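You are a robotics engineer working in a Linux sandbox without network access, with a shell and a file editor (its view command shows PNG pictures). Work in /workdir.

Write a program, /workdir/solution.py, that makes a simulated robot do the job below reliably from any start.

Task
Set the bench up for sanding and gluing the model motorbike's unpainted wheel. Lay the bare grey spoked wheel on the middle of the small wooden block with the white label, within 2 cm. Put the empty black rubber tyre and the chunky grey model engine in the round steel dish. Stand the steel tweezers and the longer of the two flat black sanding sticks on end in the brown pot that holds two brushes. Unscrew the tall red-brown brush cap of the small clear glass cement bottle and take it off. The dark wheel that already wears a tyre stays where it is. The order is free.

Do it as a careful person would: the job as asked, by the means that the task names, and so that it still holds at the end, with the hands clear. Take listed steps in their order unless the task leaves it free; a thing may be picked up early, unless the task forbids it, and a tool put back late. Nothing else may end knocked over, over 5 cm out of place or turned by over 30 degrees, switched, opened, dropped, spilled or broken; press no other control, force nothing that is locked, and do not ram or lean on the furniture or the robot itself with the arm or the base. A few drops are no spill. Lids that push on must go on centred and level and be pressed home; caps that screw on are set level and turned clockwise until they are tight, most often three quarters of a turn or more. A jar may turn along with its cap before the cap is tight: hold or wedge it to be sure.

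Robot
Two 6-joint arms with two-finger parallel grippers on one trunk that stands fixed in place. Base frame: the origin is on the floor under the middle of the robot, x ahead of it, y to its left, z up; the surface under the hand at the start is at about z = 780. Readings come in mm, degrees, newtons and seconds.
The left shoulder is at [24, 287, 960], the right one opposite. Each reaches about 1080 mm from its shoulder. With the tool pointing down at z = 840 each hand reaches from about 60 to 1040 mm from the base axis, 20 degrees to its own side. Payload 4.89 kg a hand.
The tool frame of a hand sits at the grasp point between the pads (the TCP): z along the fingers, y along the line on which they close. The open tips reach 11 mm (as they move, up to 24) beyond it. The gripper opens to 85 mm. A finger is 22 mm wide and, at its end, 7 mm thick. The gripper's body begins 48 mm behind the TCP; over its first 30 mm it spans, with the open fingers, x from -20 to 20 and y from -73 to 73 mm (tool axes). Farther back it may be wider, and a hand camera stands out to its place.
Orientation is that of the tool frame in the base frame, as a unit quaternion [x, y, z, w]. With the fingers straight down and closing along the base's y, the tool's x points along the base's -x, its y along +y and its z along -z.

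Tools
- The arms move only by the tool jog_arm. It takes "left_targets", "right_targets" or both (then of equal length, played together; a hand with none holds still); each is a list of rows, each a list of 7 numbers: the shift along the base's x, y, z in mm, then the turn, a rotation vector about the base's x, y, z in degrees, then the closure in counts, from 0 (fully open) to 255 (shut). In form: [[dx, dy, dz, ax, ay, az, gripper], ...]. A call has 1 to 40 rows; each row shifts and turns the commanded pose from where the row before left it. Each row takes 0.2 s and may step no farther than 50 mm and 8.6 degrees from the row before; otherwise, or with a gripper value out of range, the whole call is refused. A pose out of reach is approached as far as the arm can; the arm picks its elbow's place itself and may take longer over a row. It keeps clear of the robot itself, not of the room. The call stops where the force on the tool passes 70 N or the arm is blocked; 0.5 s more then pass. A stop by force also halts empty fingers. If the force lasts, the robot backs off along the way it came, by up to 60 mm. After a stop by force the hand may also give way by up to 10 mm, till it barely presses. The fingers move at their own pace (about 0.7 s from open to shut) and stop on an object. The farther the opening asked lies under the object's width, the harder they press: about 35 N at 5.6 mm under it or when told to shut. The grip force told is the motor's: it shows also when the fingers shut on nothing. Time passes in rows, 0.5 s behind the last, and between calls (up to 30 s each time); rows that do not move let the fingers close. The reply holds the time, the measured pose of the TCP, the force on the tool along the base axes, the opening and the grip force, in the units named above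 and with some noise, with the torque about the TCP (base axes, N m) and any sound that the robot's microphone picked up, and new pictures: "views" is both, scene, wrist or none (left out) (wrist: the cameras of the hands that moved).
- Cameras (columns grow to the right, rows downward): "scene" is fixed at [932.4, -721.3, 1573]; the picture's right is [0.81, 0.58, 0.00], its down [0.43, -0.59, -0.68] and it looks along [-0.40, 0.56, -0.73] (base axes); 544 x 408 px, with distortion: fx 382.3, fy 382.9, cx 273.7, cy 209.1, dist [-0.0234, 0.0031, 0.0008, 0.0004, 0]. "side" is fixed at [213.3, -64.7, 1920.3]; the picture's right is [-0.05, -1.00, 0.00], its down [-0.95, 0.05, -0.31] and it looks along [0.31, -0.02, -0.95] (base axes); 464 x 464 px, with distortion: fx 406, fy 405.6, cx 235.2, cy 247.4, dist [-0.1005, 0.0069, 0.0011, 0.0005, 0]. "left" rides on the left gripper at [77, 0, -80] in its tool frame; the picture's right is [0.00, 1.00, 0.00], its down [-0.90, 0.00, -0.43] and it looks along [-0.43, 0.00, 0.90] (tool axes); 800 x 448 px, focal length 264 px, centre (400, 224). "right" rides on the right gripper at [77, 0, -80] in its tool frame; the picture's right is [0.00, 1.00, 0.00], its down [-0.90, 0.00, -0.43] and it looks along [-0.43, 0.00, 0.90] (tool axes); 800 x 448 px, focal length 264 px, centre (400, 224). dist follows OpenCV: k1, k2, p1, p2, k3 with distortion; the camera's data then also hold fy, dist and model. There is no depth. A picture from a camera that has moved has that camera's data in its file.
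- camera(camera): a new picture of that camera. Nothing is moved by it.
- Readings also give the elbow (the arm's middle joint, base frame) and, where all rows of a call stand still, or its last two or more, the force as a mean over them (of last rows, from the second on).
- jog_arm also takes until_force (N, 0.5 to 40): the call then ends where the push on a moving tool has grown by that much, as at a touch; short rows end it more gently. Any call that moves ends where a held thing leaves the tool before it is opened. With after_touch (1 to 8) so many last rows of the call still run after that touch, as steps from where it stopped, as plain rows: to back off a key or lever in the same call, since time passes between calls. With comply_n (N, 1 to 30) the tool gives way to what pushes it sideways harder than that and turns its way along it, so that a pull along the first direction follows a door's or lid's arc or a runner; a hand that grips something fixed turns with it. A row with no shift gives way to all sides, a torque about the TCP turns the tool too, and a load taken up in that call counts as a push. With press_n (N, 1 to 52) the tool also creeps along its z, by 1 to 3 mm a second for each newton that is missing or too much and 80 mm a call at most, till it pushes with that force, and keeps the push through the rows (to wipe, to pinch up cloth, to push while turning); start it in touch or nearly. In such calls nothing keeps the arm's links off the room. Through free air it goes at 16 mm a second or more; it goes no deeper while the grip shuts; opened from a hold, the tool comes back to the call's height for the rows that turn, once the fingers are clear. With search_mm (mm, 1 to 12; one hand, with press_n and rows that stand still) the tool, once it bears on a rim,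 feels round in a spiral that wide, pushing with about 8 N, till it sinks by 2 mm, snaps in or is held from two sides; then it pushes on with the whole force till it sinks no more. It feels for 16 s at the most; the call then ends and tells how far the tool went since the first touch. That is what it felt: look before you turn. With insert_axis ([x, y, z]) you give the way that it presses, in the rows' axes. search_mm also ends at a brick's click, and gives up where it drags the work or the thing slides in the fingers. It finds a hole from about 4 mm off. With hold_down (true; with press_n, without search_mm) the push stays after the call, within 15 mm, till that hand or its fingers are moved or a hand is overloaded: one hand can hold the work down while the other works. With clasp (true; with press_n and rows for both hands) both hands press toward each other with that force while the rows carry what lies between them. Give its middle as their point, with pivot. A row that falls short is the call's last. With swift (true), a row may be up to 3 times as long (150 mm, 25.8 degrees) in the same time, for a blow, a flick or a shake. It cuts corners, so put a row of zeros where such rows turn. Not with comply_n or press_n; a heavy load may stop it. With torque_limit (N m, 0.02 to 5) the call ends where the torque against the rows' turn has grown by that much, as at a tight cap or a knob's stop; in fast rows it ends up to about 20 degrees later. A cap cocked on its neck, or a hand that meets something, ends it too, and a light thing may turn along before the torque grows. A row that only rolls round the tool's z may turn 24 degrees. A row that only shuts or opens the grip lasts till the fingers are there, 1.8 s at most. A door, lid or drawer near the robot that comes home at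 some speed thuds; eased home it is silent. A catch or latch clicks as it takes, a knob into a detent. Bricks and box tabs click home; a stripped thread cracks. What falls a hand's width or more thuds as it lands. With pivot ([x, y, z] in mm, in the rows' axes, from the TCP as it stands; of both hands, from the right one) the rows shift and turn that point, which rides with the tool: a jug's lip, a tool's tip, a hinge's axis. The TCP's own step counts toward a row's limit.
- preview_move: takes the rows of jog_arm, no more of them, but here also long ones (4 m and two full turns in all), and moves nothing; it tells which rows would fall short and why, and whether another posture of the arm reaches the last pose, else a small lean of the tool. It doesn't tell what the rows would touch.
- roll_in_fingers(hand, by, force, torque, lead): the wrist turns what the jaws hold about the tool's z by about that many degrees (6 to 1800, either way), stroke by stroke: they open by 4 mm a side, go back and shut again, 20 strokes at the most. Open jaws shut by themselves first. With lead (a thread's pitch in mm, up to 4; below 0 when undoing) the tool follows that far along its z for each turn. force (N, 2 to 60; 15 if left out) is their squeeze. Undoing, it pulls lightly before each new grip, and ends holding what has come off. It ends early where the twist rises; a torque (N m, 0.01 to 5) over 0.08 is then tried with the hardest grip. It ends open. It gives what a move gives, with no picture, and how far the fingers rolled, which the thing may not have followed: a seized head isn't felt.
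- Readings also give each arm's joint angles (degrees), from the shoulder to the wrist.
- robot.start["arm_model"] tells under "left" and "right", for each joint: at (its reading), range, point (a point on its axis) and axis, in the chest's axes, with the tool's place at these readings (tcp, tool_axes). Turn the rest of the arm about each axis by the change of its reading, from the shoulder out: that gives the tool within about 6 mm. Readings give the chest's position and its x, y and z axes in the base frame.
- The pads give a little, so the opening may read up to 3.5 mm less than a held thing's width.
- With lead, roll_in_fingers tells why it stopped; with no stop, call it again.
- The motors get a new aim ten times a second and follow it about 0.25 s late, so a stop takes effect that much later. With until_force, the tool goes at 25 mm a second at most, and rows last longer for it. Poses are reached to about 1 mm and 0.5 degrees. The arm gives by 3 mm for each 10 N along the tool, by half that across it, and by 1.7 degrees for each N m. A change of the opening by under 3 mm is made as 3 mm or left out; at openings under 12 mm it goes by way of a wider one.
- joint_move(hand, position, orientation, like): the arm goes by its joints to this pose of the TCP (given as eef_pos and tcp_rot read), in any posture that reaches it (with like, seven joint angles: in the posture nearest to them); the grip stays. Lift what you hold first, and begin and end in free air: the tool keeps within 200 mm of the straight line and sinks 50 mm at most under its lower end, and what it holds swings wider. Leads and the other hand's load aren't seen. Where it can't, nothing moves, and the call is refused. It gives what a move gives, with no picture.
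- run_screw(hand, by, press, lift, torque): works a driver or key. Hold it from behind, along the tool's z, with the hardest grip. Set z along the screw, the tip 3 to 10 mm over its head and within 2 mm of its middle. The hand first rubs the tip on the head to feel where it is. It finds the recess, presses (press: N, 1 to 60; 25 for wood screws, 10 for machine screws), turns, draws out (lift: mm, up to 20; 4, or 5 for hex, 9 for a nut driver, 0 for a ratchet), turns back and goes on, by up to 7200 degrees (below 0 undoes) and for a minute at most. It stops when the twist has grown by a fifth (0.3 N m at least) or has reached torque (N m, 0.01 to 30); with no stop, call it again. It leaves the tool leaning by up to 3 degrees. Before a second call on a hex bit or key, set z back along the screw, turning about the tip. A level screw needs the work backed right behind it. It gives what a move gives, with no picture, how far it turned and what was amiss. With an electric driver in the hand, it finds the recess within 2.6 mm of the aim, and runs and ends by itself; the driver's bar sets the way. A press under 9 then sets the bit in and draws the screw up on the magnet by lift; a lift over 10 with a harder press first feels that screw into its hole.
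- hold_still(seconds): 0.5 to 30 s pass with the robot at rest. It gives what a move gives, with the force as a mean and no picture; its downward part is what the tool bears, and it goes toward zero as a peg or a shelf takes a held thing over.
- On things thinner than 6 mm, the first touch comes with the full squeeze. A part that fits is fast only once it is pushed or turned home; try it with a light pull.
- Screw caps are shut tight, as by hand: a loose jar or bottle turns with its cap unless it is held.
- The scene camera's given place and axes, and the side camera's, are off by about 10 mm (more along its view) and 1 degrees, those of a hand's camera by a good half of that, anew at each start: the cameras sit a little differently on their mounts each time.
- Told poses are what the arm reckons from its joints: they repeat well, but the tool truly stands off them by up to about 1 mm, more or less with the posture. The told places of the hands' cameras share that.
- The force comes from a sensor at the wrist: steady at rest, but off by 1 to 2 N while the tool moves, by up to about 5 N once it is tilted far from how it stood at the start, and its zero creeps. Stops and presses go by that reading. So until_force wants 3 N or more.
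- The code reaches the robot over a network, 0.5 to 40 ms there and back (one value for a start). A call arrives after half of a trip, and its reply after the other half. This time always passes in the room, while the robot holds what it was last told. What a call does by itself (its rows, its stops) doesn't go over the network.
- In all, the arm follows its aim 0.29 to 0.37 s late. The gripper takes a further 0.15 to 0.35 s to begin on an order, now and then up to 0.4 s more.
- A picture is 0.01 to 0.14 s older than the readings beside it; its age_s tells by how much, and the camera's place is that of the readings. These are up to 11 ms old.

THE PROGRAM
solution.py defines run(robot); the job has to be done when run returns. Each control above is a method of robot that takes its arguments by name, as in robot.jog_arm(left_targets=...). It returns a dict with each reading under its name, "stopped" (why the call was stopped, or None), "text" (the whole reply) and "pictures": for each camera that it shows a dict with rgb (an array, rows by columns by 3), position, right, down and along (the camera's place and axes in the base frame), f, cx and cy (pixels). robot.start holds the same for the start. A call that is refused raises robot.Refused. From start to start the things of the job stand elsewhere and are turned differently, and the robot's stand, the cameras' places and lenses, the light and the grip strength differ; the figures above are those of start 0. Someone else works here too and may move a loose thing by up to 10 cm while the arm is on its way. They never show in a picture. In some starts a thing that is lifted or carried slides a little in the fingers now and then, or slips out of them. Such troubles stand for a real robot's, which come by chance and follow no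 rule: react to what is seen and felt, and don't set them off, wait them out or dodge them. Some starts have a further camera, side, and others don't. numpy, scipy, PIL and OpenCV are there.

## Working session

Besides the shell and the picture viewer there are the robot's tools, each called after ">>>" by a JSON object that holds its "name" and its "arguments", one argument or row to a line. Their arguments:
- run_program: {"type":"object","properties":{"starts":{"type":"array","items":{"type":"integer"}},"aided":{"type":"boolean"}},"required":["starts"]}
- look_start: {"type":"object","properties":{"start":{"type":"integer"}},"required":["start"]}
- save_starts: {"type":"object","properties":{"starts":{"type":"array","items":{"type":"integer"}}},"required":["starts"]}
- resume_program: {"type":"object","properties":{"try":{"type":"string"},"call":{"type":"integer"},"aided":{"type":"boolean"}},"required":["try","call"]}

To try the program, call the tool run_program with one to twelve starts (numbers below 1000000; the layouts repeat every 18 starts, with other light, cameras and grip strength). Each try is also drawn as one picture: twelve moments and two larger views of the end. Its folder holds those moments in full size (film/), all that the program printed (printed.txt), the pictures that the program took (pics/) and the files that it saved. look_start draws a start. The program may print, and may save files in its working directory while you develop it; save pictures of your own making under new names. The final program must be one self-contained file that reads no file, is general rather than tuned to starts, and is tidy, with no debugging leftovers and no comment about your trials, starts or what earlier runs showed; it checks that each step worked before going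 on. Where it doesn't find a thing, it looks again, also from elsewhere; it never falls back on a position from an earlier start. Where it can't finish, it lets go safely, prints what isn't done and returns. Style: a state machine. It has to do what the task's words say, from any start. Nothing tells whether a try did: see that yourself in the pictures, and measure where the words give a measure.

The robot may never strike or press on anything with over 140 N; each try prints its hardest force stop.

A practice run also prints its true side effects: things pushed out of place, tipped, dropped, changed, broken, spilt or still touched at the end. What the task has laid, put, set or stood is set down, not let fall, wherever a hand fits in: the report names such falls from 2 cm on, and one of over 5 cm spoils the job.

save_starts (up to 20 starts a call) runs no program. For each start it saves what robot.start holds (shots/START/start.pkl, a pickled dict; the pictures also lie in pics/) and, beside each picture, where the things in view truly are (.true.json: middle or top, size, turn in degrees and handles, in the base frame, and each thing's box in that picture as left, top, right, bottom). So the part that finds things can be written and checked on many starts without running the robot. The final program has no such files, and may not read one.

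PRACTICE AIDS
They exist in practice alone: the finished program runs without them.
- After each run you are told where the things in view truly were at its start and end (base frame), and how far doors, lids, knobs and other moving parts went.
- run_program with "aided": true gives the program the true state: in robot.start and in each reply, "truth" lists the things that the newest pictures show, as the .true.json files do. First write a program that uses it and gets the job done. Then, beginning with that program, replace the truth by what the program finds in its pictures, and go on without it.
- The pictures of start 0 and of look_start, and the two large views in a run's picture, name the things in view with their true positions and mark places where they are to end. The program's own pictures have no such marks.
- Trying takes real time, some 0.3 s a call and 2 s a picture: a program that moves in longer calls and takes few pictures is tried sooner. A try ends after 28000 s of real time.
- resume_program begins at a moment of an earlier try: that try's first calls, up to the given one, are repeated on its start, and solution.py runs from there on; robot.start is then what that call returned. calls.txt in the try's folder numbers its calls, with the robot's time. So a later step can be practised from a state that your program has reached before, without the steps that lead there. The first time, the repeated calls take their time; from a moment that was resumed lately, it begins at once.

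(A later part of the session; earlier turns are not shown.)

```bash
cd /workdir && ls -la src dev tools runs && wc -l src/*.py && cat src/00_head.py src/10_arm.py src/20_view.py
```

```text
dev:
total 184
drwxr-xr-x  2 agent agent 4096 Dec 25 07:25 .
drwxr-xr-x 10 agent agent 4096 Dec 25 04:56 ..
-rw-r--r--  1 agent agent 2246 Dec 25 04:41 base.py
-rw-r--r--  1 agent agent 2926 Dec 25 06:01 collect.py
-rw-r--r--  1 agent agent 1302 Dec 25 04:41 e1.py
-rw-r--r--  1 agent agent 1267 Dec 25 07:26 e10.py
-rw-r--r--  1 agent agent 2035 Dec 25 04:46 e2.py
-rw-r--r--  1 agent agent 5563 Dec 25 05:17 e3.py
-rw-r--r--  1 agent agent 5965 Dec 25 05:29 e4.py
-rw-r--r--  1 agent agent 3678 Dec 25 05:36 e5.py
-rw-r--r--  1 agent agent 2832 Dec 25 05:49 e6.py
-rw-r--r--  1 agent agent 1025 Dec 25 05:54 e7.py
-rw-r--r--  1 agent agent  711 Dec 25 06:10 e8.py
-rw-r--r--  1 agent agent  976 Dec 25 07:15 e9.py
-rw-r--r--  1 agent agent  224 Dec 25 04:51 m3.npy
-rw-r--r--  1 agent agent 9401 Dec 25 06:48 old_25_find.py
-rw-r--r--  1 agent agent 1428 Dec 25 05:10 t_acc.py
-rw-r--r--  1 agent agent  750 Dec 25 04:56 t_arm.py
-rw-r--r--  1 agent agent  784 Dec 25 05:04 t_cal.py
-rw-r--r--  1 agent agent 1055 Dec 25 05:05 t_cal2.py
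-rw-r--r--  1 agent agent 2908 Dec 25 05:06 t_cal3.py
-rw-r--r--  1 agent agent 1746 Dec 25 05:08 t_cal4.py
-rw-r--r--  1 agent agent 1279 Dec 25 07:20 t_d2.py
-rw-r--r--  1 agent agent 1235 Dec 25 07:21 t_d3.py
-rw-r--r--  1 agent agent  622 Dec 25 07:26 t_d4.py
-rw-r--r--  1 agent agent  406 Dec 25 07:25 t_d5.py
-rw-r--r--  1 agent agent 1371 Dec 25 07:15 t_dbg.py
-rw-r--r--  1 agent agent 2481 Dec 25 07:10 t_find.py
-rw-r--r--  1 agent agent  429 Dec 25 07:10 t_lamp.py
-rw-r--r--  1 agent agent  556 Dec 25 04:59 t_plan.py
-rw-r--r--  1 agent agent 2664 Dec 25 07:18 t_plan2.py
-rw-r--r--  1 agent agent  656 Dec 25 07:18 t_prev.py
-rw-r--r--  1 agent agent 2230 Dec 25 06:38 t_sw2.py
-rw-r--r--  1 agent agent 2271 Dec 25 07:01 t_sw3.py
-rw-r--r--  1 agent agent 1010 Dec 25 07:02 t_sw4.py
-rw-r--r--  1 agent agent  339 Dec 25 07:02 t_sw5.py
-rw-r--r--  1 agent agent 1792 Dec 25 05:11 t_sweep.py
-rw-r--r--  1 agent agent 1091 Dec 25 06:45 v_eng.py
-rw-r--r--  1 agent agent  560 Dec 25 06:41 v_obj.py
-rw-r--r--  1 agent agent  719 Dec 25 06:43 v_obj2.py
-rw-r--r--  1 agent agent  491 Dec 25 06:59 v_sur.py
-rw-r--r--  1 agent agent 3323 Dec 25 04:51 vis0.py

runs:
total 96
drwxr-xr-x 24 agent agent 4096 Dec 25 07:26 .
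drwxr-xr-x 10 agent agent 4096 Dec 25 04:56 ..
drwxr-xr-x  4 agent agent 4096 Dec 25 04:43 002_start0
drwxr-xr-x  4 agent agent 4096 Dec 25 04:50 003_start3
drwxr-xr-x  4 agent agent 4096 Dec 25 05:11 004_start1
drwxr-xr-x  4 agent agent 4096 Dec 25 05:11 004_start13
drwxr-xr-x  4 agent agent 4096 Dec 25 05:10 004_start3
drwxr-xr-x  4 agent agent 4096 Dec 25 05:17 005_start0
drwxr-xr-x  4 agent agent 4096 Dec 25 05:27 006_start0
drwxr-xr-x  4 agent agent 4096 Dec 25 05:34 007_start3
drwxr-xr-x  4 agent agent 4096 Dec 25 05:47 008_start3
drwxr-xr-x  4 agent agent 4096 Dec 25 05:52 009_start1
drwxr-xr-x  4 agent agent 4096 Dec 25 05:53 009_start3
drwxr-xr-x  4 agent agent 4096 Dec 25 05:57 010_start3
drwxr-xr-x  4 agent agent 4096 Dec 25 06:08 011_start0
drwxr-xr-x  4 agent agent 4096 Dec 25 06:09 011_start16
drwxr-xr-x  4 agent agent 4096 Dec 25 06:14 011_start2
drwxr-xr-x  4 agent agent 4096 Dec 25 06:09 011_start4
drwxr-xr-x  4 agent agent 4096 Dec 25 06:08 011_start5
drwxr-xr-x  4 agent agent 4096 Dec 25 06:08 011_start7
drwxr-xr-x  4 agent agent 4096 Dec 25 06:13 012_start0
drwxr-xr-x  4 agent agent 4096 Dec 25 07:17 013_start0
drwxr-xr-x  4 agent agent 4096 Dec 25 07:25 014_start0
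drwxr-xr-x  4 agent agent 4096 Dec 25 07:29 015_start0

src:
total 100
drwxr-xr-x  2 agent agent  4096 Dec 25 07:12 .
drwxr-xr-x 10 agent agent  4096 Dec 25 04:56 ..
-rw-r--r--  1 agent agent   713 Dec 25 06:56 00_head.py
-rw-r--r--  1 agent agent  7274 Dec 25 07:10 10_arm.py
-rw-r--r--  1 agent agent 11254 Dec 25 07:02 20_view.py
-rw-r--r--  1 agent agent 14146 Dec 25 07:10 25_find.py
-rw-r--r--  1 agent agent  8941 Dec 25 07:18 30_rig.py
-rw-r--r--  1 agent agent  9368 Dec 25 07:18 40_bench.py
-rw-r--r--  1 agent agent  8294 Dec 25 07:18 50_cargo.py
-rw-r--r--  1 agent agent  3136 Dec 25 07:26 55_cap.py
-rw-r--r--  1 agent agent 11393 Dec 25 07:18 60_job.py

tools:
total 16
drwxr-xr-x  2 agent agent 4096 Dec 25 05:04 .
drwxr-xr-x 10 agent agent 4096 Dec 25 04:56 ..
-rw-r--r--  1 agent agent 2990 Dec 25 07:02 data.py
-rw-r--r--  1 agent agent  306 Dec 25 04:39 truth.py
   18 src/00_head.py
  142 src/10_arm.py
  209 src/20_view.py
  251 src/25_find.py
  172 src/30_rig.py
  176 src/40_bench.py
  177 src/50_cargo.py
   56 src/55_cap.py
  275 src/60_job.py
 1476 total
"""Sets a model maker's bench up for sanding and gluing a wheel.

Lengths are in mm, angles in degrees, places in the robot's base frame.
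A hand pose is (x, y, z, yaw, tilt), with the jaws always closing level. At yaw 0 and tilt 0 the
fingers point down and the camera is on the robot's side; a positive tilt leans the fingertips
away from the camera's side, towards the direction of yaw.
"""
import itertools
from dataclasses import dataclass, field

import cv2
import numpy as np
from scipy import fft, ndimage
from scipy.optimize import least_squares, minimize
from scipy.spatial.transform import Rotation

BENCH = 780.0           # the wooden top
MAT = BENCH + 3.0       # the cutting mat and the sheet on it


# ---------------------------------------------------------------------------- geometry and arms

CAMERA_IN_TOOL = np.array([77.0, 0.0, -80.0])
FULL_OPEN = 85.0


def heading(angle):
    """Level unit vectors in the given directions."""
    a = np.radians(angle)
    return np.stack([np.cos(a), np.sin(a), np.zeros_like(a)], -1)


def bearing(vector):
    return float(np.degrees(np.arctan2(vector[1], vector[0])))


def wrap(angle, period=360.0):
    return (angle + period / 2) % period - period / 2


def tool_axes(poses):
    """Rotation matrices (columns: the tool's x, y, z) of hand poses."""
    poses = np.asarray(poses, float)
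    ahead, tilt = heading(poses[..., 3]), np.radians(poses[..., 4])[..., None]
    up = np.array([0.0, 0.0, 1.0])
    return np.stack([-ahead * np.cos(tilt) - up * np.sin(tilt), heading(poses[..., 3] + 90),
                     ahead * np.sin(tilt) - up * np.cos(tilt)], -1)


def pose_with(point, in_tool, yaw, tilt):
    """The hand pose that brings a point given in the tool frame to a place in the room."""
    axes = tool_axes([0, 0, 0, yaw, tilt])
    return np.array([*(np.asarray(point, float) - axes @ np.asarray(in_tool, float)), yaw, tilt])


def raised(pose, by):
    return np.asarray(pose, float) + [0, 0, by, 0, 0]


def drawn_back(pose, by):
    """A pose moved back along its fingers."""
    return pose - np.r_[by * tool_axes(pose)[:, 2], 0, 0]


def between(start, goal, step=45.0, turn=8.0):
    """Poses from start (left out) to goal, one for each row of a move."""
    change = np.asarray(goal, float) - start
    count = int(np.ceil(max(np.linalg.norm(change[:3]) / step, np.hypot(*change[3:]) / turn, 1)))
    return start + change * (np.arange(1, count + 1) / count)[:, None]


def tip_reach(opening):
    """How far the fingertips stand beyond the TCP; the linkage swings them out as they shut."""
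    return 57.0 * np.sqrt(1 - (opening / 114.0 - 0.087) ** 2) - 32.5


def hand_balls(opening):
    """The hand as balls (x, y, z, radius) in the tool frame; the first four are the fingers."""
    half, tip = opening / 2, tip_reach(opening)
    pairs = [(half + 6, tip - 11, 13), (half + 6, tip - 28, 13), (half + 13, tip - 52, 22), (52, -72, 23), (15, -72, 27)]
    balls = [(0, side * y, z, r) for y, z, r in pairs for side in (-1, 1)]
    return np.array(balls + [(0, 0, -130, 42), (0, 0, -185, 42), (0, 0, -242, 58), (-41, 0, -97, 23), (82, 0, -98, 21)], float)


class Arm:
    """One arm: its closed-form kinematics, and the pose and opening it was last told."""

    def __init__(self, name, start):
        self.name = name
        self.inward = 1.0 if name == "right" else -1.0
        model = start["arm_model"][name]
        point = np.array(model["point"]) + start["chest position"]
        hinge = np.array(model["axis"][1])
        self.limits = np.array(model["range"])
        self.base = point[0]
        self.upper = np.linalg.norm(np.cross(point[3] - point[1], hinge))
        self.fore = np.linalg.norm(np.cross(point[4] - point[3], hinge))
        self.offset = abs((point[5] - point[0]) @ hinge)
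        self.link = np.linalg.norm(np.cross(point[6] - point[5], model["axis"][6]))
        self.hand = abs((np.array(model["tcp"]) + start["chest position"] - point[5]) @ model["axis"][6])
        self.rest = np.array([330.0, -690.0 * self.inward, 1060.0, -20.0 * self.inward, 0.0])
        self.opening = FULL_OPEN
        self.load = np.zeros((0, 4))        # what the hand holds, as balls in the tool frame
        self.adopt(start)

    def measured(self, reply):
        """The pose that the readings tell, with the yaw unwrapped as the wrist's joint has it."""
        axes = Rotation.from_quat(reply[self.name + "_tcp_rot"]).as_matrix()
        joints = reply[self.name + "_joint angles"]
        near = self.inward * (joints[0] - joints[6])
        yaw = near + wrap(bearing(axes[:, 1]) - 90 - near)
        tilt = np.degrees(np.arctan2(axes[:, 2] @ heading(yaw), -axes[2, 2]))
        return np.array([*reply[self.name + "_eef_pos"], yaw, tilt])

    def adopt(self, reply):
        """Takes the measured pose for the commanded one, as after a stop."""
        self.pose = self.measured(reply)
        self.axes = Rotation.from_quat(reply[self.name + "_tcp_rot"]).as_matrix()

    def posture(self, poses, opening=None):
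        """For each pose: degrees to the nearest joint limit (negative out of reach) and the arm's balls."""
        poses = np.atleast_2d(poses)
        axes = tool_axes(poses)
        tool_x, tool_z = axes[:, :, 0], axes[:, :, 2]
        wrist = poses[:, :3] - self.hand * tool_z
        out = wrist[:, :2] - self.base[:2]
        radius = np.maximum(np.linalg.norm(out, axis=1), self.offset + 1e-6)
        pan = np.degrees(np.arctan2(out[:, 1], out[:, 0]) - self.inward * np.arcsin(self.offset / radius))
        ahead, across = heading(pan), heading(pan + 90)
        link = np.cross(tool_z, across)
        link /= np.linalg.norm(link, axis=1, keepdims=True)
        inward = self.inward * across
        fore_end = wrist - self.link * link - self.offset * inward
        far, high = np.sum((fore_end - self.base) * ahead, 1), fore_end[:, 2] - self.base[2]
        cosine = (far ** 2 + high ** 2 - self.upper ** 2 - self.fore ** 2) / (2 * self.upper * self.fore)
        elbow = np.arccos(np.clip(cosine, -1, 1))
        shoulder = np.arctan2(far, high) - np.arctan2(self.fore * np.sin(elbow), self.upper + self.fore * np.cos(elbow))
        pitch = np.arctan2(-link[:, 2], np.sum(link * ahead, 1))
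        roll = np.degrees(np.arctan2(np.sum(np.cross(link, tool_x) * tool_z, 1), -np.sum(link * tool_x, 1)))
        roll = poses[:, 3] - pan + wrap(roll - poses[:, 3] + pan)
        joints = np.column_stack([self.inward * pan, *np.degrees([shoulder, elbow, shoulder + elbow - pitch]), roll])
        limits = self.limits[[0, 1, 3, 4, 6]] + [[0, 0], [0, 0], [8, 0], [0, 0], [0, 0]]
        slack = np.minimum(joints - limits[:, 0], limits[:, 1] - joints).min(1)
        bend = np.degrees(np.arccos(np.abs(np.sum(tool_z * across, 1))))
        slack = np.min([slack, (radius - self.offset - 50) / 2, bend - 15], 0)

        elbow_at = self.base + self.upper * (ahead * np.sin(shoulder)[:, None] + [0, 0, 1] * np.cos(shoulder)[:, None])
        links = [(wrist - self.link * link, 48), (wrist - self.link * link / 2, 45), (fore_end + 65 * inward, 45),
                 (fore_end - 8 * inward, 50), (elbow_at, 65), (elbow_at + 138 * inward, 70)]
        links += [(elbow_at + (fore_end - elbow_at) * k, 47) for k in np.linspace(0.17, 0.85, 5)]
        links += [(self.base + (elbow_at - self.base) * k + 138 * inward, 60) for k in np.linspace(0.15, 0.8, 5)]
        local = np.vstack([hand_balls(self.opening if opening is None else opening), self.load])
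        hand = poses[:, None, :3] + np.einsum("nij,kj->nki", axes, local[:, :3])
        centres = np.concatenate([hand, np.stack([c for c, _ in links], 1)], 1)
        return slack, centres, np.r_[local[:, 3], [r for _, r in links]]

    def yaws(self, yaw, near):
        """The unwrapped values of a yaw that the wrist may reach at a place."""
        out = bearing(np.asarray(near)[:2] - self.base[:2])
        return [y for y in out + wrap(yaw - out) + np.array([-360, 0, 360]) if abs(y - out) < 230]


# ---------------------------------------------------------------------------- pictures

WIDEST_SLANT = 1.28     # tangent of the widest angle from the vertical at which a view is used


@dataclass
class Grid:
    """A level raster over the bench: rows run along x, columns along y."""
    x: float
    y: float
    rows: int
    cols: int
    cell: float = 1.0

    @classmethod
    def around(cls, centre, half, cell=1.0):
        count = int(2 * half / cell) + 1
        return cls(centre[0] - half, centre[1] - half, count, count, cell)

    def crop(self, centre, half):
        """The part of the grid near a place, and the cells that it takes up."""
        ends = (np.asarray(centre)[:2] + [[-half], [half]] - [self.x, self.y]) / self.cell
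        (top, left), (bottom, right) = np.clip(ends, 0, [self.rows, self.cols]).astype(int).tolist()
        return Grid(*self.place(top, left), bottom - top, right - left, self.cell), np.s_[top:bottom, left:right]

    def place(self, row, col):
        return np.stack([self.x + np.asarray(row) * self.cell, self.y + np.asarray(col) * self.cell], -1)

    def points(self):
        return self.place(*np.mgrid[:self.rows, :self.cols])

    def sample(self, image, points):
        """Values of a raster at places on the bench."""
        points = np.asarray(points, float)
        index = [(points[..., 0] - self.x) / self.cell, (points[..., 1] - self.y) / self.cell]
        if image.ndim == 3:
            return np.stack([self.sample(image[..., k], points) for k in range(image.shape[2])], -1)
        return ndimage.map_coordinates(image, np.reshape(index, (2, -1)), order=1, mode="nearest").reshape(points.shape[:-1])


def finger_hulls(opening):
    """Corner points, in the tool frame, of the convex parts of the hand that its camera sees."""
    half, tip = opening / 2, tip_reach(opening)
    pad = [(11, half, tip), (11, half + 8, tip), (11, half + 13, tip - 12), (11, half, tip - 38), (11, half + 13, tip - 38)]
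    link = [(15, half - 3, tip - 38), (15, half + 14, tip - 38), (15, half + 32, tip - 45), (20, 66, -75),
            (20, 60, -92), (20, 4, -75), (20, half - 8, tip - 48)]
    palm = [(20, 0, -47), (20, 20, -47), (20, 40, -70), (20, 0, -90)]
    return [np.array([(a * x, side * y, z) for x, y, z in part for a in (-1, 1)]) for part in (pad, link, palm) for side in (-1, 1)]


def tones(rgb):
    """Lightness and two hues on a log scale, in units of the faintest step per mm that counts as an edge."""
    red, green, blue = cv2.split(np.log(cv2.GaussianBlur(rgb, (0, 0), 0.6) + 15))
    hues = [cv2.GaussianBlur(hue, (0, 0), 1.0) for hue in (red - green, 0.7 * (green - blue))]
    return cv2.merge([(red + green + blue) / 3, *hues]) / 0.04


def ink(rgb):
    """How each tone stands out from the commonest one around it."""
    usual = cv2.medianBlur(np.ascontiguousarray(rgb[2::4, 2::4], np.uint8), 21)
    return tones(rgb) - cv2.resize(tones(usual.astype(np.float32)), rgb.shape[1::-1])


def grain(tone):
    """The fine pattern of lightness and hue, evened out in strength."""
    band = (tone - cv2.GaussianBlur(tone, (0, 0), 4))[..., :2]
    return band / np.sqrt(cv2.GaussianBlur(np.sum(band * band, 2), (0, 0), 4) + 1)[..., None]


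def edge_field(tone):
    """Clearness and direction of the edges in a picture, as the two components of the doubled angle."""
    dx, dy = (cv2.Sobel(tone, -1, *order, scale=1 / 8) for order in ((1, 0), (0, 1)))
    xx, yy, xy = (cv2.GaussianBlur(cv2.transform(p, np.ones((1, 3))), (0, 0), 0.8) for p in (dx * dx, dy * dy, dx * dy))
    return cv2.merge([xx - yy, 2 * xy]) / (0.6 * (xx + yy + cv2.GaussianBlur(xx + yy, (0, 0), 3)) + 1)[..., None]


def pick(image, pixels):
    """Values of an image at a two-dimensional array of pixel places."""
    return cv2.remap(image, pixels.astype(np.float32), None, cv2.INTER_LINEAR)


class View:
    """A hand camera's picture, with the camera's pose and the pixels that the robot itself does not hide."""

    def __init__(self, picture, hand, hulls, balls, mount=None):
        self.hand, self.hulls, self.balls = hand, hulls, balls
        self.rgb = np.asarray(picture["rgb"], np.float32)
        self.focal = picture["f"]
        self.centre = np.array([picture["cx"], picture["cy"]]) - 0.5
        self.told_eye = np.array(picture["position"], float)
        self.told_axes = Rotation.from_matrix(np.array([picture[k] for k in ("right", "down", "along")]).T).as_matrix()
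        self.remount(np.zeros(6) if mount is None else mount)
        self.mask_robot(margin=45 if mount is None else 13)
        self.tone, self.ink = tones(self.rgb), ink(self.rgb)
        self.edges, self.grain = edge_field(self.tone), grain(self.tone)

    def remount(self, mount):
        """Corrects the told pose by how the camera really sits: a rotation vector and a shift in its own axes."""
        self.axes = self.told_axes @ Rotation.from_rotvec(mount[:3], degrees=True).as_matrix()
        self.eye = self.told_eye + self.told_axes @ mount[3:]

    def mask_robot(self, margin):
        height, width = self.rgb.shape[:2]
        rays = self.rays(np.stack(np.meshgrid(np.arange(2, width, 4), np.arange(2, height, 4)), -1))
        offset = self.balls[:, :3] - self.eye
        tangent = np.sqrt(np.maximum(np.sum(offset ** 2, 1) - self.balls[:, 3] ** 2, 1))
        hidden = cv2.resize((rays @ offset.T > tangent).any(-1).astype(np.uint8), (width, height), interpolation=cv2.INTER_NEAREST)
        for hull in self.hulls:
            corners = np.clip(self.project(hull), -5000, 5000).astype(np.int32)
            cv2.fillConvexPoly(hidden, cv2.convexHull(corners), 1)
        self.free = 1 - cv2.dilate(hidden, np.ones((margin, margin), np.uint8)).astype(np.float32)
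        self.free[[0, 1, -2, -1]] = self.free[:, [0, 1, -2, -1]] = 0

    def project(self, points):
        local = (np.asarray(points, float) - self.eye) @ self.axes
        return local[..., :2] / np.maximum(local[..., 2:], 1.0) * self.focal + self.centre

    def rays(self, pixels):
        flat = (np.asarray(pixels, float) - self.centre) / self.focal
        rays = np.concatenate([flat, np.ones_like(flat[..., :1])], -1) @ self.axes.T
        return rays / np.linalg.norm(rays, axis=-1, keepdims=True)

    def facing(self, points):
        """1 for points straight under the camera, falling to 0 where the slant is too great to judge them."""
        offset = np.asarray(points, float) - self.eye
        return np.maximum(1 - (offset[..., 0] ** 2 + offset[..., 1] ** 2) / (WIDEST_SLANT * offset[..., 2]) ** 2, 0)

    def flatten(self, image, grid, z):
        """An image of this view as seen from straight above, true to scale for things at height z."""
        lens = np.array([[self.focal, 0, self.centre[0]], [0, self.focal, self.centre[1]], [0, 0, 1]])
        plane = np.array([[0, grid.cell, grid.x - self.eye[0]], [grid.cell, 0, grid.y - self.eye[1]], [0, 0, z - self.eye[2]]])
        return cv2.warpPerspective(image, lens @ self.axes.T @ plane, (grid.cols, grid.rows),
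                                   flags=cv2.INTER_LINEAR | cv2.WARP_INVERSE_MAP)

    def weight(self, grid, z):
        """How well this view sees each cell at height z: 1 from straight above, 0 if hidden or too slanted."""
        xs = grid.x + grid.cell * np.arange(grid.rows, dtype=np.float32)[:, None] - np.float32(self.eye[0])
        ys = grid.y + grid.cell * np.arange(grid.cols, dtype=np.float32)[None] - np.float32(self.eye[1])
        slant = (xs ** 2 + ys ** 2) / np.float32(((self.eye[2] - z) * WIDEST_SLANT) ** 2)
        return np.maximum(1 - slant, 0) * (self.flatten(self.free, grid, z) > 0.99)


def shared_spots(views):
    """Spots of the bench that two views share, as rows: the two views, the ray of each in its own axes, the height."""
    sift = cv2.SIFT_create(3000, contrastThreshold=0.015)
    spots = []
    for view in views:
        grid = Grid.around(view.eye[:2] + 100 * view.axes[:2, 2], 400)
        colour = view.flatten(view.rgb, grid, MAT)
        seen = cv2.erode((view.weight(grid, MAT) > 0).astype(np.uint8), np.ones((9, 9), np.uint8))
        keys, codes = sift.detectAndCompute(colour.mean(2).astype(np.uint8), seen)
        places = np.array([[*grid.place(k.pt[1], k.pt[0]), MAT] for k in keys]).reshape(-1, 3)
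        red, _, blue = grid.sample(cv2.blur(colour, (9, 9)), places).T
        spots.append((places, view.rays(view.project(places)) @ view.axes, codes, np.where(red > 1.5 * blue, BENCH, MAT)))
    rows = []
    for (i, a), (j, b) in itertools.combinations(enumerate(spots), 2):
        if min(len(a[0]), len(b[0])) < 10:
            continue
        near = (np.linalg.norm(a[0][:, None, :2] - b[0][None, :, :2], axis=2) < 40).astype(np.uint8)
        matches = [m[0] for m in cv2.BFMatcher().knnMatch(a[2], b[2], 2, mask=near)
                   if len(m) == 2 and m[0].distance < 0.6 * m[1].distance]
        if len(matches) > 8:
            rows += [[i, j, *a[1][m.queryIdx], *b[1][m.trainIdx], a[3][m.queryIdx]] for m in matches]
    return np.array(rows).reshape(-1, 9)


def adjust(views, mount, doubt):
    """Corrects the views' poses so that their rays to shared spots meet on the bench.

    All share one mount, within doubt of the given one; each may be off a little on its own as well.
    Returns the mount, or None if the views do not agree."""
    rows = shared_spots(views)
    if len(rows) < 40:
        return None
    first, second, level = rows[:, 0].astype(int), rows[:, 1].astype(int), rows[:, 8]
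    told_axes, told_eyes = np.array([v.told_axes for v in views]), np.array([v.told_eye for v in views])

    def mounts(unknown):
        return mount + unknown[:6] * np.repeat(doubt, 3) + unknown[6:].reshape(-1, 6) * np.repeat([0.06, 0.5], 3)

    def misses(unknown):
        """Pixels by which the second view misses each spot: across and along the line of its unknown height."""
        each = mounts(unknown)
        axes = told_axes @ Rotation.from_rotvec(each[:, :3], degrees=True).as_matrix()
        eyes = told_eyes + np.einsum("nij,nj->ni", told_axes, each[:, 3:])
        ray = np.einsum("nij,nj->ni", axes[first], rows[:, 2:5])
        pixels = []
        for z in (level, level + 1):
            spot = eyes[first] + ray * ((z - eyes[first, 2]) / ray[:, 2])[:, None]
            local = np.einsum("nji,nj->ni", axes[second], spot - eyes[second])
            pixels.append((local[:, :2] / local[:, 2:] - rows[:, 5:7] / rows[:, 7:8]) * views[0].focal)
        miss, drift = pixels[0], pixels[1] - pixels[0]
        rate = np.linalg.norm(drift, axis=1) + 1e-9
        return (miss[:, 0] * drift[:, 1] - miss[:, 1] * drift[:, 0]) / rate, np.sum(miss * drift, 1) / rate / (1 + 3 * rate)

    def costs(unknown, tolerance):
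        miss = np.concatenate(misses(unknown)) / tolerance
        return np.concatenate([np.sign(miss) * np.sqrt(np.log1p(miss ** 2)), unknown])

    unknown = np.zeros(6 + 6 * len(views))
    for tolerance in (3.0, 0.5):
        unknown = least_squares(costs, unknown, args=(tolerance,), max_nfev=12).x
    if np.sum(np.hypot(*misses(unknown)) < 1) < max(60, len(rows) / 5):
        return None
    for view, each in zip(views, mounts(unknown)):
        view.remount(each)
    return mount + unknown[:6] * np.repeat(doubt, 3)
```

```bash
cd /workdir && cat src/25_find.py
```

```text
# ---------------------------------------------------------------------------- finding things

LIGHTER, REDDER = (0.2, 0, 0), (0, 0.15, -0.2)      # weights on the three tones


@dataclass
class Mark:
    """A part of a thing's looks, as pairs of points in its own frame, with z from its foot.

    Without a cue it is an edge, and each second point lies just along it from the first.
    With a cue, each first point shows more of that tone than the second."""
    first: np.ndarray
    second: np.ndarray
    cue: tuple = None


def ring(radius, z, parts=4):
    """A level circle in parts, running anticlockwise."""
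    angles = np.linspace(0, 360, parts * max(int(radius / 2.5), 4), endpoint=False)
    return [Mark(radius * heading(a) + [0, 0, z], radius * heading(a) + heading(a + 90) + [0, 0, z]) for a in np.split(angles, parts)]


def edge(start, end, parts=1):
    """A straight edge in parts."""
    along = np.subtract(end, start)
    length = np.linalg.norm(along)
    count = parts * int(np.ceil(length / 3 / parts))
    points = start + along * ((np.arange(count) + 0.5) / count)[:, None]
    return [Mark(p, p + along / length) for p in np.split(points, parts)]


def frame(x, y, z, parts=(1, 1)):
    """The four edges of a level rectangle between two values of x and two of y, running anticlockwise."""
    corners = [(x[0], y[0], z), (x[1], y[0], z), (x[1], y[1], z), (x[0], y[1], z)]
    return [mark for k in range(4) for mark in edge(corners[k], corners[(k + 1) % 4], parts[k % 2])]


def step(cue, edges, more, less):
    """Differences of tone across edges, between two places given as (to the right of the edge, above it)."""
    def beside(mark, right, up):
        return mark.first + right * np.cross(mark.second - mark.first, [0, 0, 1]) + [0, 0, up]
    return [Mark(beside(mark, *more), beside(mark, *less), cue) for mark in edges]


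def in_room(poses, points):
    """Points of a thing's own frame in the room, for each of its poses (x, y, z, turn)."""
    poses = np.asarray(poses, float)[..., None, :]
    ahead = heading(poses[..., 3])
    x, y, z = np.asarray(points, float).T
    return poses[..., :3] + np.stack([x * ahead[..., 0] - y * ahead[..., 1], x * ahead[..., 1] + y * ahead[..., 0], z + ahead[..., 2]], -1)


class Shape:
    """What a kind of thing looks like from above, and the room it takes.

    body: upright cylinders (x, y, radius, height) that hold it;
    outline: the marks that are searched for; turns: the turns in which they are tried;
    detail: further marks, which tell how a round outline is turned;
    blank: marks that the thing must not show; least: the score from which it counts as seen."""

    def __init__(self, name, body, outline, turns=(0,), detail=(), blank=(), least=0.45):
        self.name, self.outline, self.blank, self.turns, self.least = name, outline, blank, turns, least
        self.body = np.array(body, float)
        self.height = self.body[0, 3]
        self.turnable = len(turns) > 1 or bool(detail)
        marks = [*outline, *detail, *blank]
        sizes = np.array([len(mark.first) for mark in marks])
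        self.wanted = len(outline) + len(detail)
        self.first, self.second = np.vstack([m.first for m in marks]), np.vstack([m.second for m in marks])
        self.cues = np.repeat([m.cue or (0, 0, 0) for m in marks], sizes, 0)
        self.means = np.repeat(np.eye(len(marks)) / sizes, sizes, 0)


def sides(length, widths, z, cuts):
    """The two long edges of a bar whose half width changes evenly, in parts between cuts along it."""
    def point(x, side):
        return x, side * np.interp(x, [-length / 2, length / 2], widths), z
    return [mark for a, b in zip(cuts, cuts[1:]) for mark in edge(point(a, -1), point(b, -1)) + edge(point(b, 1), point(a, 1))]


WHEEL = Shape("wheel", [(0, 0, 28, 15)],
              ring(27.8, 8) + ring(20, 12) + step(LIGHTER, ring(20, 12), (4, 0), (-4, -4)), least=0.48)
TYRE = Shape("tyre", [(0, 0, 31, 13)],
             ring(30.3, 7) + ring(20, 8) + step(LIGHTER, ring(25, 11), (-18, -11), (0, 0))
             + step(LIGHTER, ring(27, 10, 2), (8, -5), (0, 0)), blank=ring(4.5, 13, 1), least=0.5)
ENGINE = Shape("engine", [(2, -2, 19, 26), (-19, 3, 15, 24)], ring(13, 21.5) + ring(5, 21.5, 1),
               detail=edge((-15, 11, 20), (-18, -10, 20)) + edge((-20, 11, 20), (-23, -10, 20)) + edge((15.5, 8, 16), (15.5, -20, 16))
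               + step(LIGHTER, edge((-13.5, 8, 21), (-15, -2, 21)), (-5, 0), (0, 0))
               + step(LIGHTER, edge((-13.5, 8, 21), (-15, -2, 21)), (4.5, 0), (0, 0))
               + step(LIGHTER, edge((14.5, 4, 19), (14.5, -8, 19)), (5, 2), (0, 0))
               + step(LIGHTER, edge((-24, 11, 17), (-24, 1, 17)), (-16, 4), (0, 0)))
TWEEZERS = Shape("tweezers", [(x, 0, 8, 8) for x in range(-48, 49, 12)],
                 sides(104, (0.6, 6.3), 5.5, (-52, -42, -10, 20, 42, 51))
                 + step(LIGHTER, sides(104, (0.6, 6.3), 5, (-52, -42, 0, 42)), (14, -4), (0, 0)), turns=range(0, 360, 3),
                 blank=sides(104, (0.6, 6.8), 5, (55, 66)) + edge((-66, 0, 6), (-55, 0, 6)) + edge((30, 0, 5), (55, 0, 5))
                 + step(LIGHTER, edge((-64, 0, 4), (-55, 0, 4)), (10, 0), (0, 0)) + step(LIGHTER, edge((-55, 0, 4), (-64, 0, 4)), (10, 0), (0, 0)),
                 least=0.5)
STICK = Shape("sanding stick", [(x, 0, 12, 4) for x in range(-56, 57, 14)],
              sides(134, (10.8, 10.8), 4.5, (-66, -54, -18, 18, 54, 66))
              + edge((67, -9, 4), (67, 9, 4)) + edge((-67, 9, 4), (-67, -9, 4))
              + step(LIGHTER, edge((50, -9.5, 4), (66, -8, 4), 2), (0, 0), (-9, 0)) + step(LIGHTER, edge((62, -6, 4), (62, -10, 4)), (0, 0), (35, 0))
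              + step(LIGHTER, sides(134, (10.8, 10.8), 4, (-60, 45)), (7, -2), (-5, 0)), turns=range(0, 360, 3),
              blank=sides(134, (10.8, 10.8), 4, (70, 82)) + sides(134, (10.8, 10.8), 4, (-82, -70)) + edge((-50, 0, 4), (50, 0, 4)),
              least=0.37)
BOTTLE = Shape("cement bottle", [(0, 0, 21, 59)], ring(12, 57) + step(REDDER, ring(12, 57), (-5, 0), (7, 0)))
BLOCK = Shape("wooden block", [(x, y, 33, 17) for x in (-24, 24) for y in (-44, 0, 44)],
              frame((-49.5, 49.5), (-69.5, 69.5), 15) + frame((-35, 35), (-65, -37), 15), turns=range(0, 360, 3), least=0.5)
DISH = Shape("steel dish", [(0, 0, 56, 42)], ring(54.5, 41.5, 8), least=0.4)
POT = Shape("brush pot", [(0, 0, 41, 86), (35, 0, 22, 108), (56, 0, 20, 129)], ring(36.5, 84) + ring(39.5, 84),
            detail=edge((8, 11, 55), (56, 11, 115)) + edge((8, -11, 55), (56, -11, 115)), least=0.35)
SHAPES = (WHEEL, TYRE, ENGINE, TWEEZERS, STICK, BOTTLE, BLOCK, DISH, POT)


@dataclass
class Spot:
    """Where a thing is: the middle of its foot, its turn, and how well the pictures bear that out."""
    at: np.ndarray
    turn: float
    score: float = 0.0
    close: bool = False         # whether it has just been looked at closely

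    @property
    def pose(self):
        return np.array([*self.at, self.turn])

    def point(self, x, y, z):
        return in_room(self.pose, [[x, y, z]])[0]

    def distance(self, place):
        return float(np.linalg.norm(self.at[:2] - place[:2]))


def showing(views, shape, poses):
    """For each pose of a shape and each of its marks: how plainly the views show it (-1 to 1), and how much they see of it."""
    poses = np.atleast_2d(poses)
    points, partners = in_room(poses, shape.first), in_room(poses, shape.second)
    total = seen = 0
    for view in views:
        first, second = view.project(points), view.project(partners)
        du, dv = np.moveaxis(second - first, -1, 0)
        edges = pick(view.edges, first)
        along = (edges[..., 0] * (dv * dv - du * du) - edges[..., 1] * 2 * du * dv) / (du * du + dv * dv + 1e-9)
        across = np.tanh(np.sum((pick(view.tone, first) - pick(view.tone, second)) * shape.cues, -1))
        weight = pick(view.free, first) * pick(view.free, second) * view.facing(poses[:, :3])[:, None]
        total, seen = total + np.where(shape.cues.any(1), across, along) * weight, seen + weight
    return (total @ shape.means) / (seen @ shape.means + 0.1), seen @ shape.means


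def match(views, shape, poses):
    """How well the views bear out each pose of a shape; a mark that is missing weighs more than one that is plain."""
    wanted, unwanted = np.hsplit(showing(views, shape, poses)[0], [shape.wanted])
    return wanted.mean(1) - 0.5 * wanted.std(1) - 0.3 * np.sum(np.maximum(unwanted, 0) ** 2, 1)


def fit(views, shape, spot, heights, sizes=(2.0, 1.0, 0.4)):
    """The best match near a spot, with its foot between two heights."""
    views = [v for v in views if v.facing(spot.at) > 0]
    if not views:
        return Spot(spot.at, spot.turn, 0.0)
    pose = spot.pose
    for size in sizes:
        if shape.turnable and len(shape.turns) == 1 and size > 0.5:
            tries = pose + np.arange(0, 360, 6)[:, None] * [0, 0, 0, 1]
            pose = tries[np.argmax(match(views, shape, tries))]
        ways = [[*heading(pose[3]), 0], [*heading(pose[3] + 90), 0], [0, 0, 1.5, 0], [0, 0, 0, shape.turnable * 0.8]]
        moves = size * np.vstack([np.zeros(4), *[k * np.array(ways) for k in (-1, 1, -2.5, 2.5)]])
        for _ in range(6):
            tries = pose + moves
            tries[:, 2] = np.clip(tries[:, 2], *heights)
            best = np.argmax(match(views, shape, tries))
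            pose = tries[best]
            if best == 0:
                break
    return Spot(pose[:3], wrap(pose[3]), float(match(views, shape, pose)[0]))


class Scan:
    """Views laid over one another on a grid, height by height."""

    def __init__(self, views, grid):
        self.views, self.grid, self.layers = views, grid, {}

    def covers(self, z):
        """For each view that sees some of the grid at a height: the view, that part, its cells and their weights."""
        for view in self.views:
            part, cells = self.grid.crop(view.eye, WIDEST_SLANT * (view.eye[2] - z))
            if part.rows > 8 and part.cols > 8:
                yield view, part, cells, cv2.erode(view.weight(part, z), np.ones((3, 3), np.uint8))[..., None]

    def heights(self):
        """For each cell the height at which the views' grain agrees best; NaN where fewer than three see it."""
        levels, costs = np.arange(BENCH - 2, BENCH + 49, 2.5), []
        fewest = np.inf
        for z in levels:
            sums = np.zeros((self.grid.rows, self.grid.cols, 4), np.float32)
            for view, part, cells, weight in self.covers(z):
                grain = view.flatten(view.grain, part, z)
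                sums[cells] += np.dstack([np.ones_like(weight), grain[..., 0] ** 2 + grain[..., 1] ** 2, grain]) * (weight > 0)
            count, power, first, second = cv2.split(sums)
            agreement = (first ** 2 + second ** 2 - power) / np.maximum(count * (count - 1), 1)
            cost = np.where(count > 2, 0.7 * power / np.maximum(count, 1) - agreement, 0)
            costs.append(cv2.GaussianBlur(cost, (0, 0), 3.2 / self.grid.cell) + 0.05 * (z > MAT + 3))
            fewest = np.minimum(fewest, count) if z < BENCH + 35 else fewest
        return np.where(fewest > 2, ndimage.median_filter(levels[np.argmin(costs, 0)], 5), np.nan)

    def layer(self, z):
        """What the views agree on at a height: the two components of the edges, and how each tone stands out."""
        if z not in self.layers:
            total = np.zeros((self.grid.rows, self.grid.cols, 5), np.float32)
            weights = np.full_like(total[..., :1], 0.15)
            for view, part, cells, weight in self.covers(z):
                total[cells] += np.dstack([edge_field(view.flatten(view.tone, part, z)), view.flatten(view.ink, part, z)]) * weight
                weights[cells] += weight
            mean = total / weights
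            mean[..., :2] -= 0.7 * cv2.GaussianBlur(mean[..., :2], (0, 0), 6 / self.grid.cell)
            self.layers[z] = mean
        return self.layers[z]

    def search(self, shape, foot, count):
        """The places where the outline of a shape fits best, found by correlation."""
        size = (self.grid.rows, self.grid.cols)
        best, turns = np.full((2, *size), -1.0, np.float32)
        marks = [(mark, 1.0) for mark in shape.outline] + [(mark, -0.7) for mark in shape.blank]
        spectra = {}
        for turn in shape.turns:
            kernels = {}
            for mark, sign in marks:
                first, second = (in_room([0, 0, 0, turn], p)[:, :2] for p in (mark.first, mark.second))
                dv, du = (second - first).T
                terms = [(mark.cue, first, 0.5), (mark.cue, second, -0.5)] if mark.cue else [(0, first, dv * dv - du * du), (1, first, -2 * du * dv)]
                for kind, points, weights in terms:
                    kernel = kernels.setdefault((4 * round((foot + mark.first[0, 2]) / 4), kind), np.zeros(size, np.float32))
                    np.add.at(kernel, tuple(-np.round(points / self.grid.cell).astype(int).T), sign * weights / len(points))
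            for z, kind in kernels.keys() - spectra.keys():
                layer = self.layer(z)
                spectra[z, kind] = fft.rfft2(layer[..., kind] if kind in (0, 1) else np.tanh(layer[..., 2:] @ np.float32(kind)))
            score = fft.irfft2(sum(spectra[key] * fft.rfft2(kernel) for key, kernel in kernels.items()), size)
            turns[score > best] = turn
            best = np.maximum(best, score)
        rows, cols = np.nonzero(best == ndimage.maximum_filter(best, int(20 / self.grid.cell)))
        order = np.argsort(-best[rows, cols])[:count]
        return [Spot(np.array([*self.grid.place(r, c), foot]), float(turns[r, c])) for r, c in zip(rows[order], cols[order])]

    def find(self, shape, foot, leeway, count):
        """The likeliest spots of a thing whose foot is near a height, the best first."""
        spots, heights = self.search(shape, foot, 5 * count), (foot - leeway, foot + leeway)
        for sizes, keep in (((2.0,), count), ((2.0, 1.0, 0.4), count)):
            spots = sorted((fit(self.views, shape, spot, heights, sizes) for spot in spots), key=lambda spot: -spot.score)[:keep]
        return spots
```

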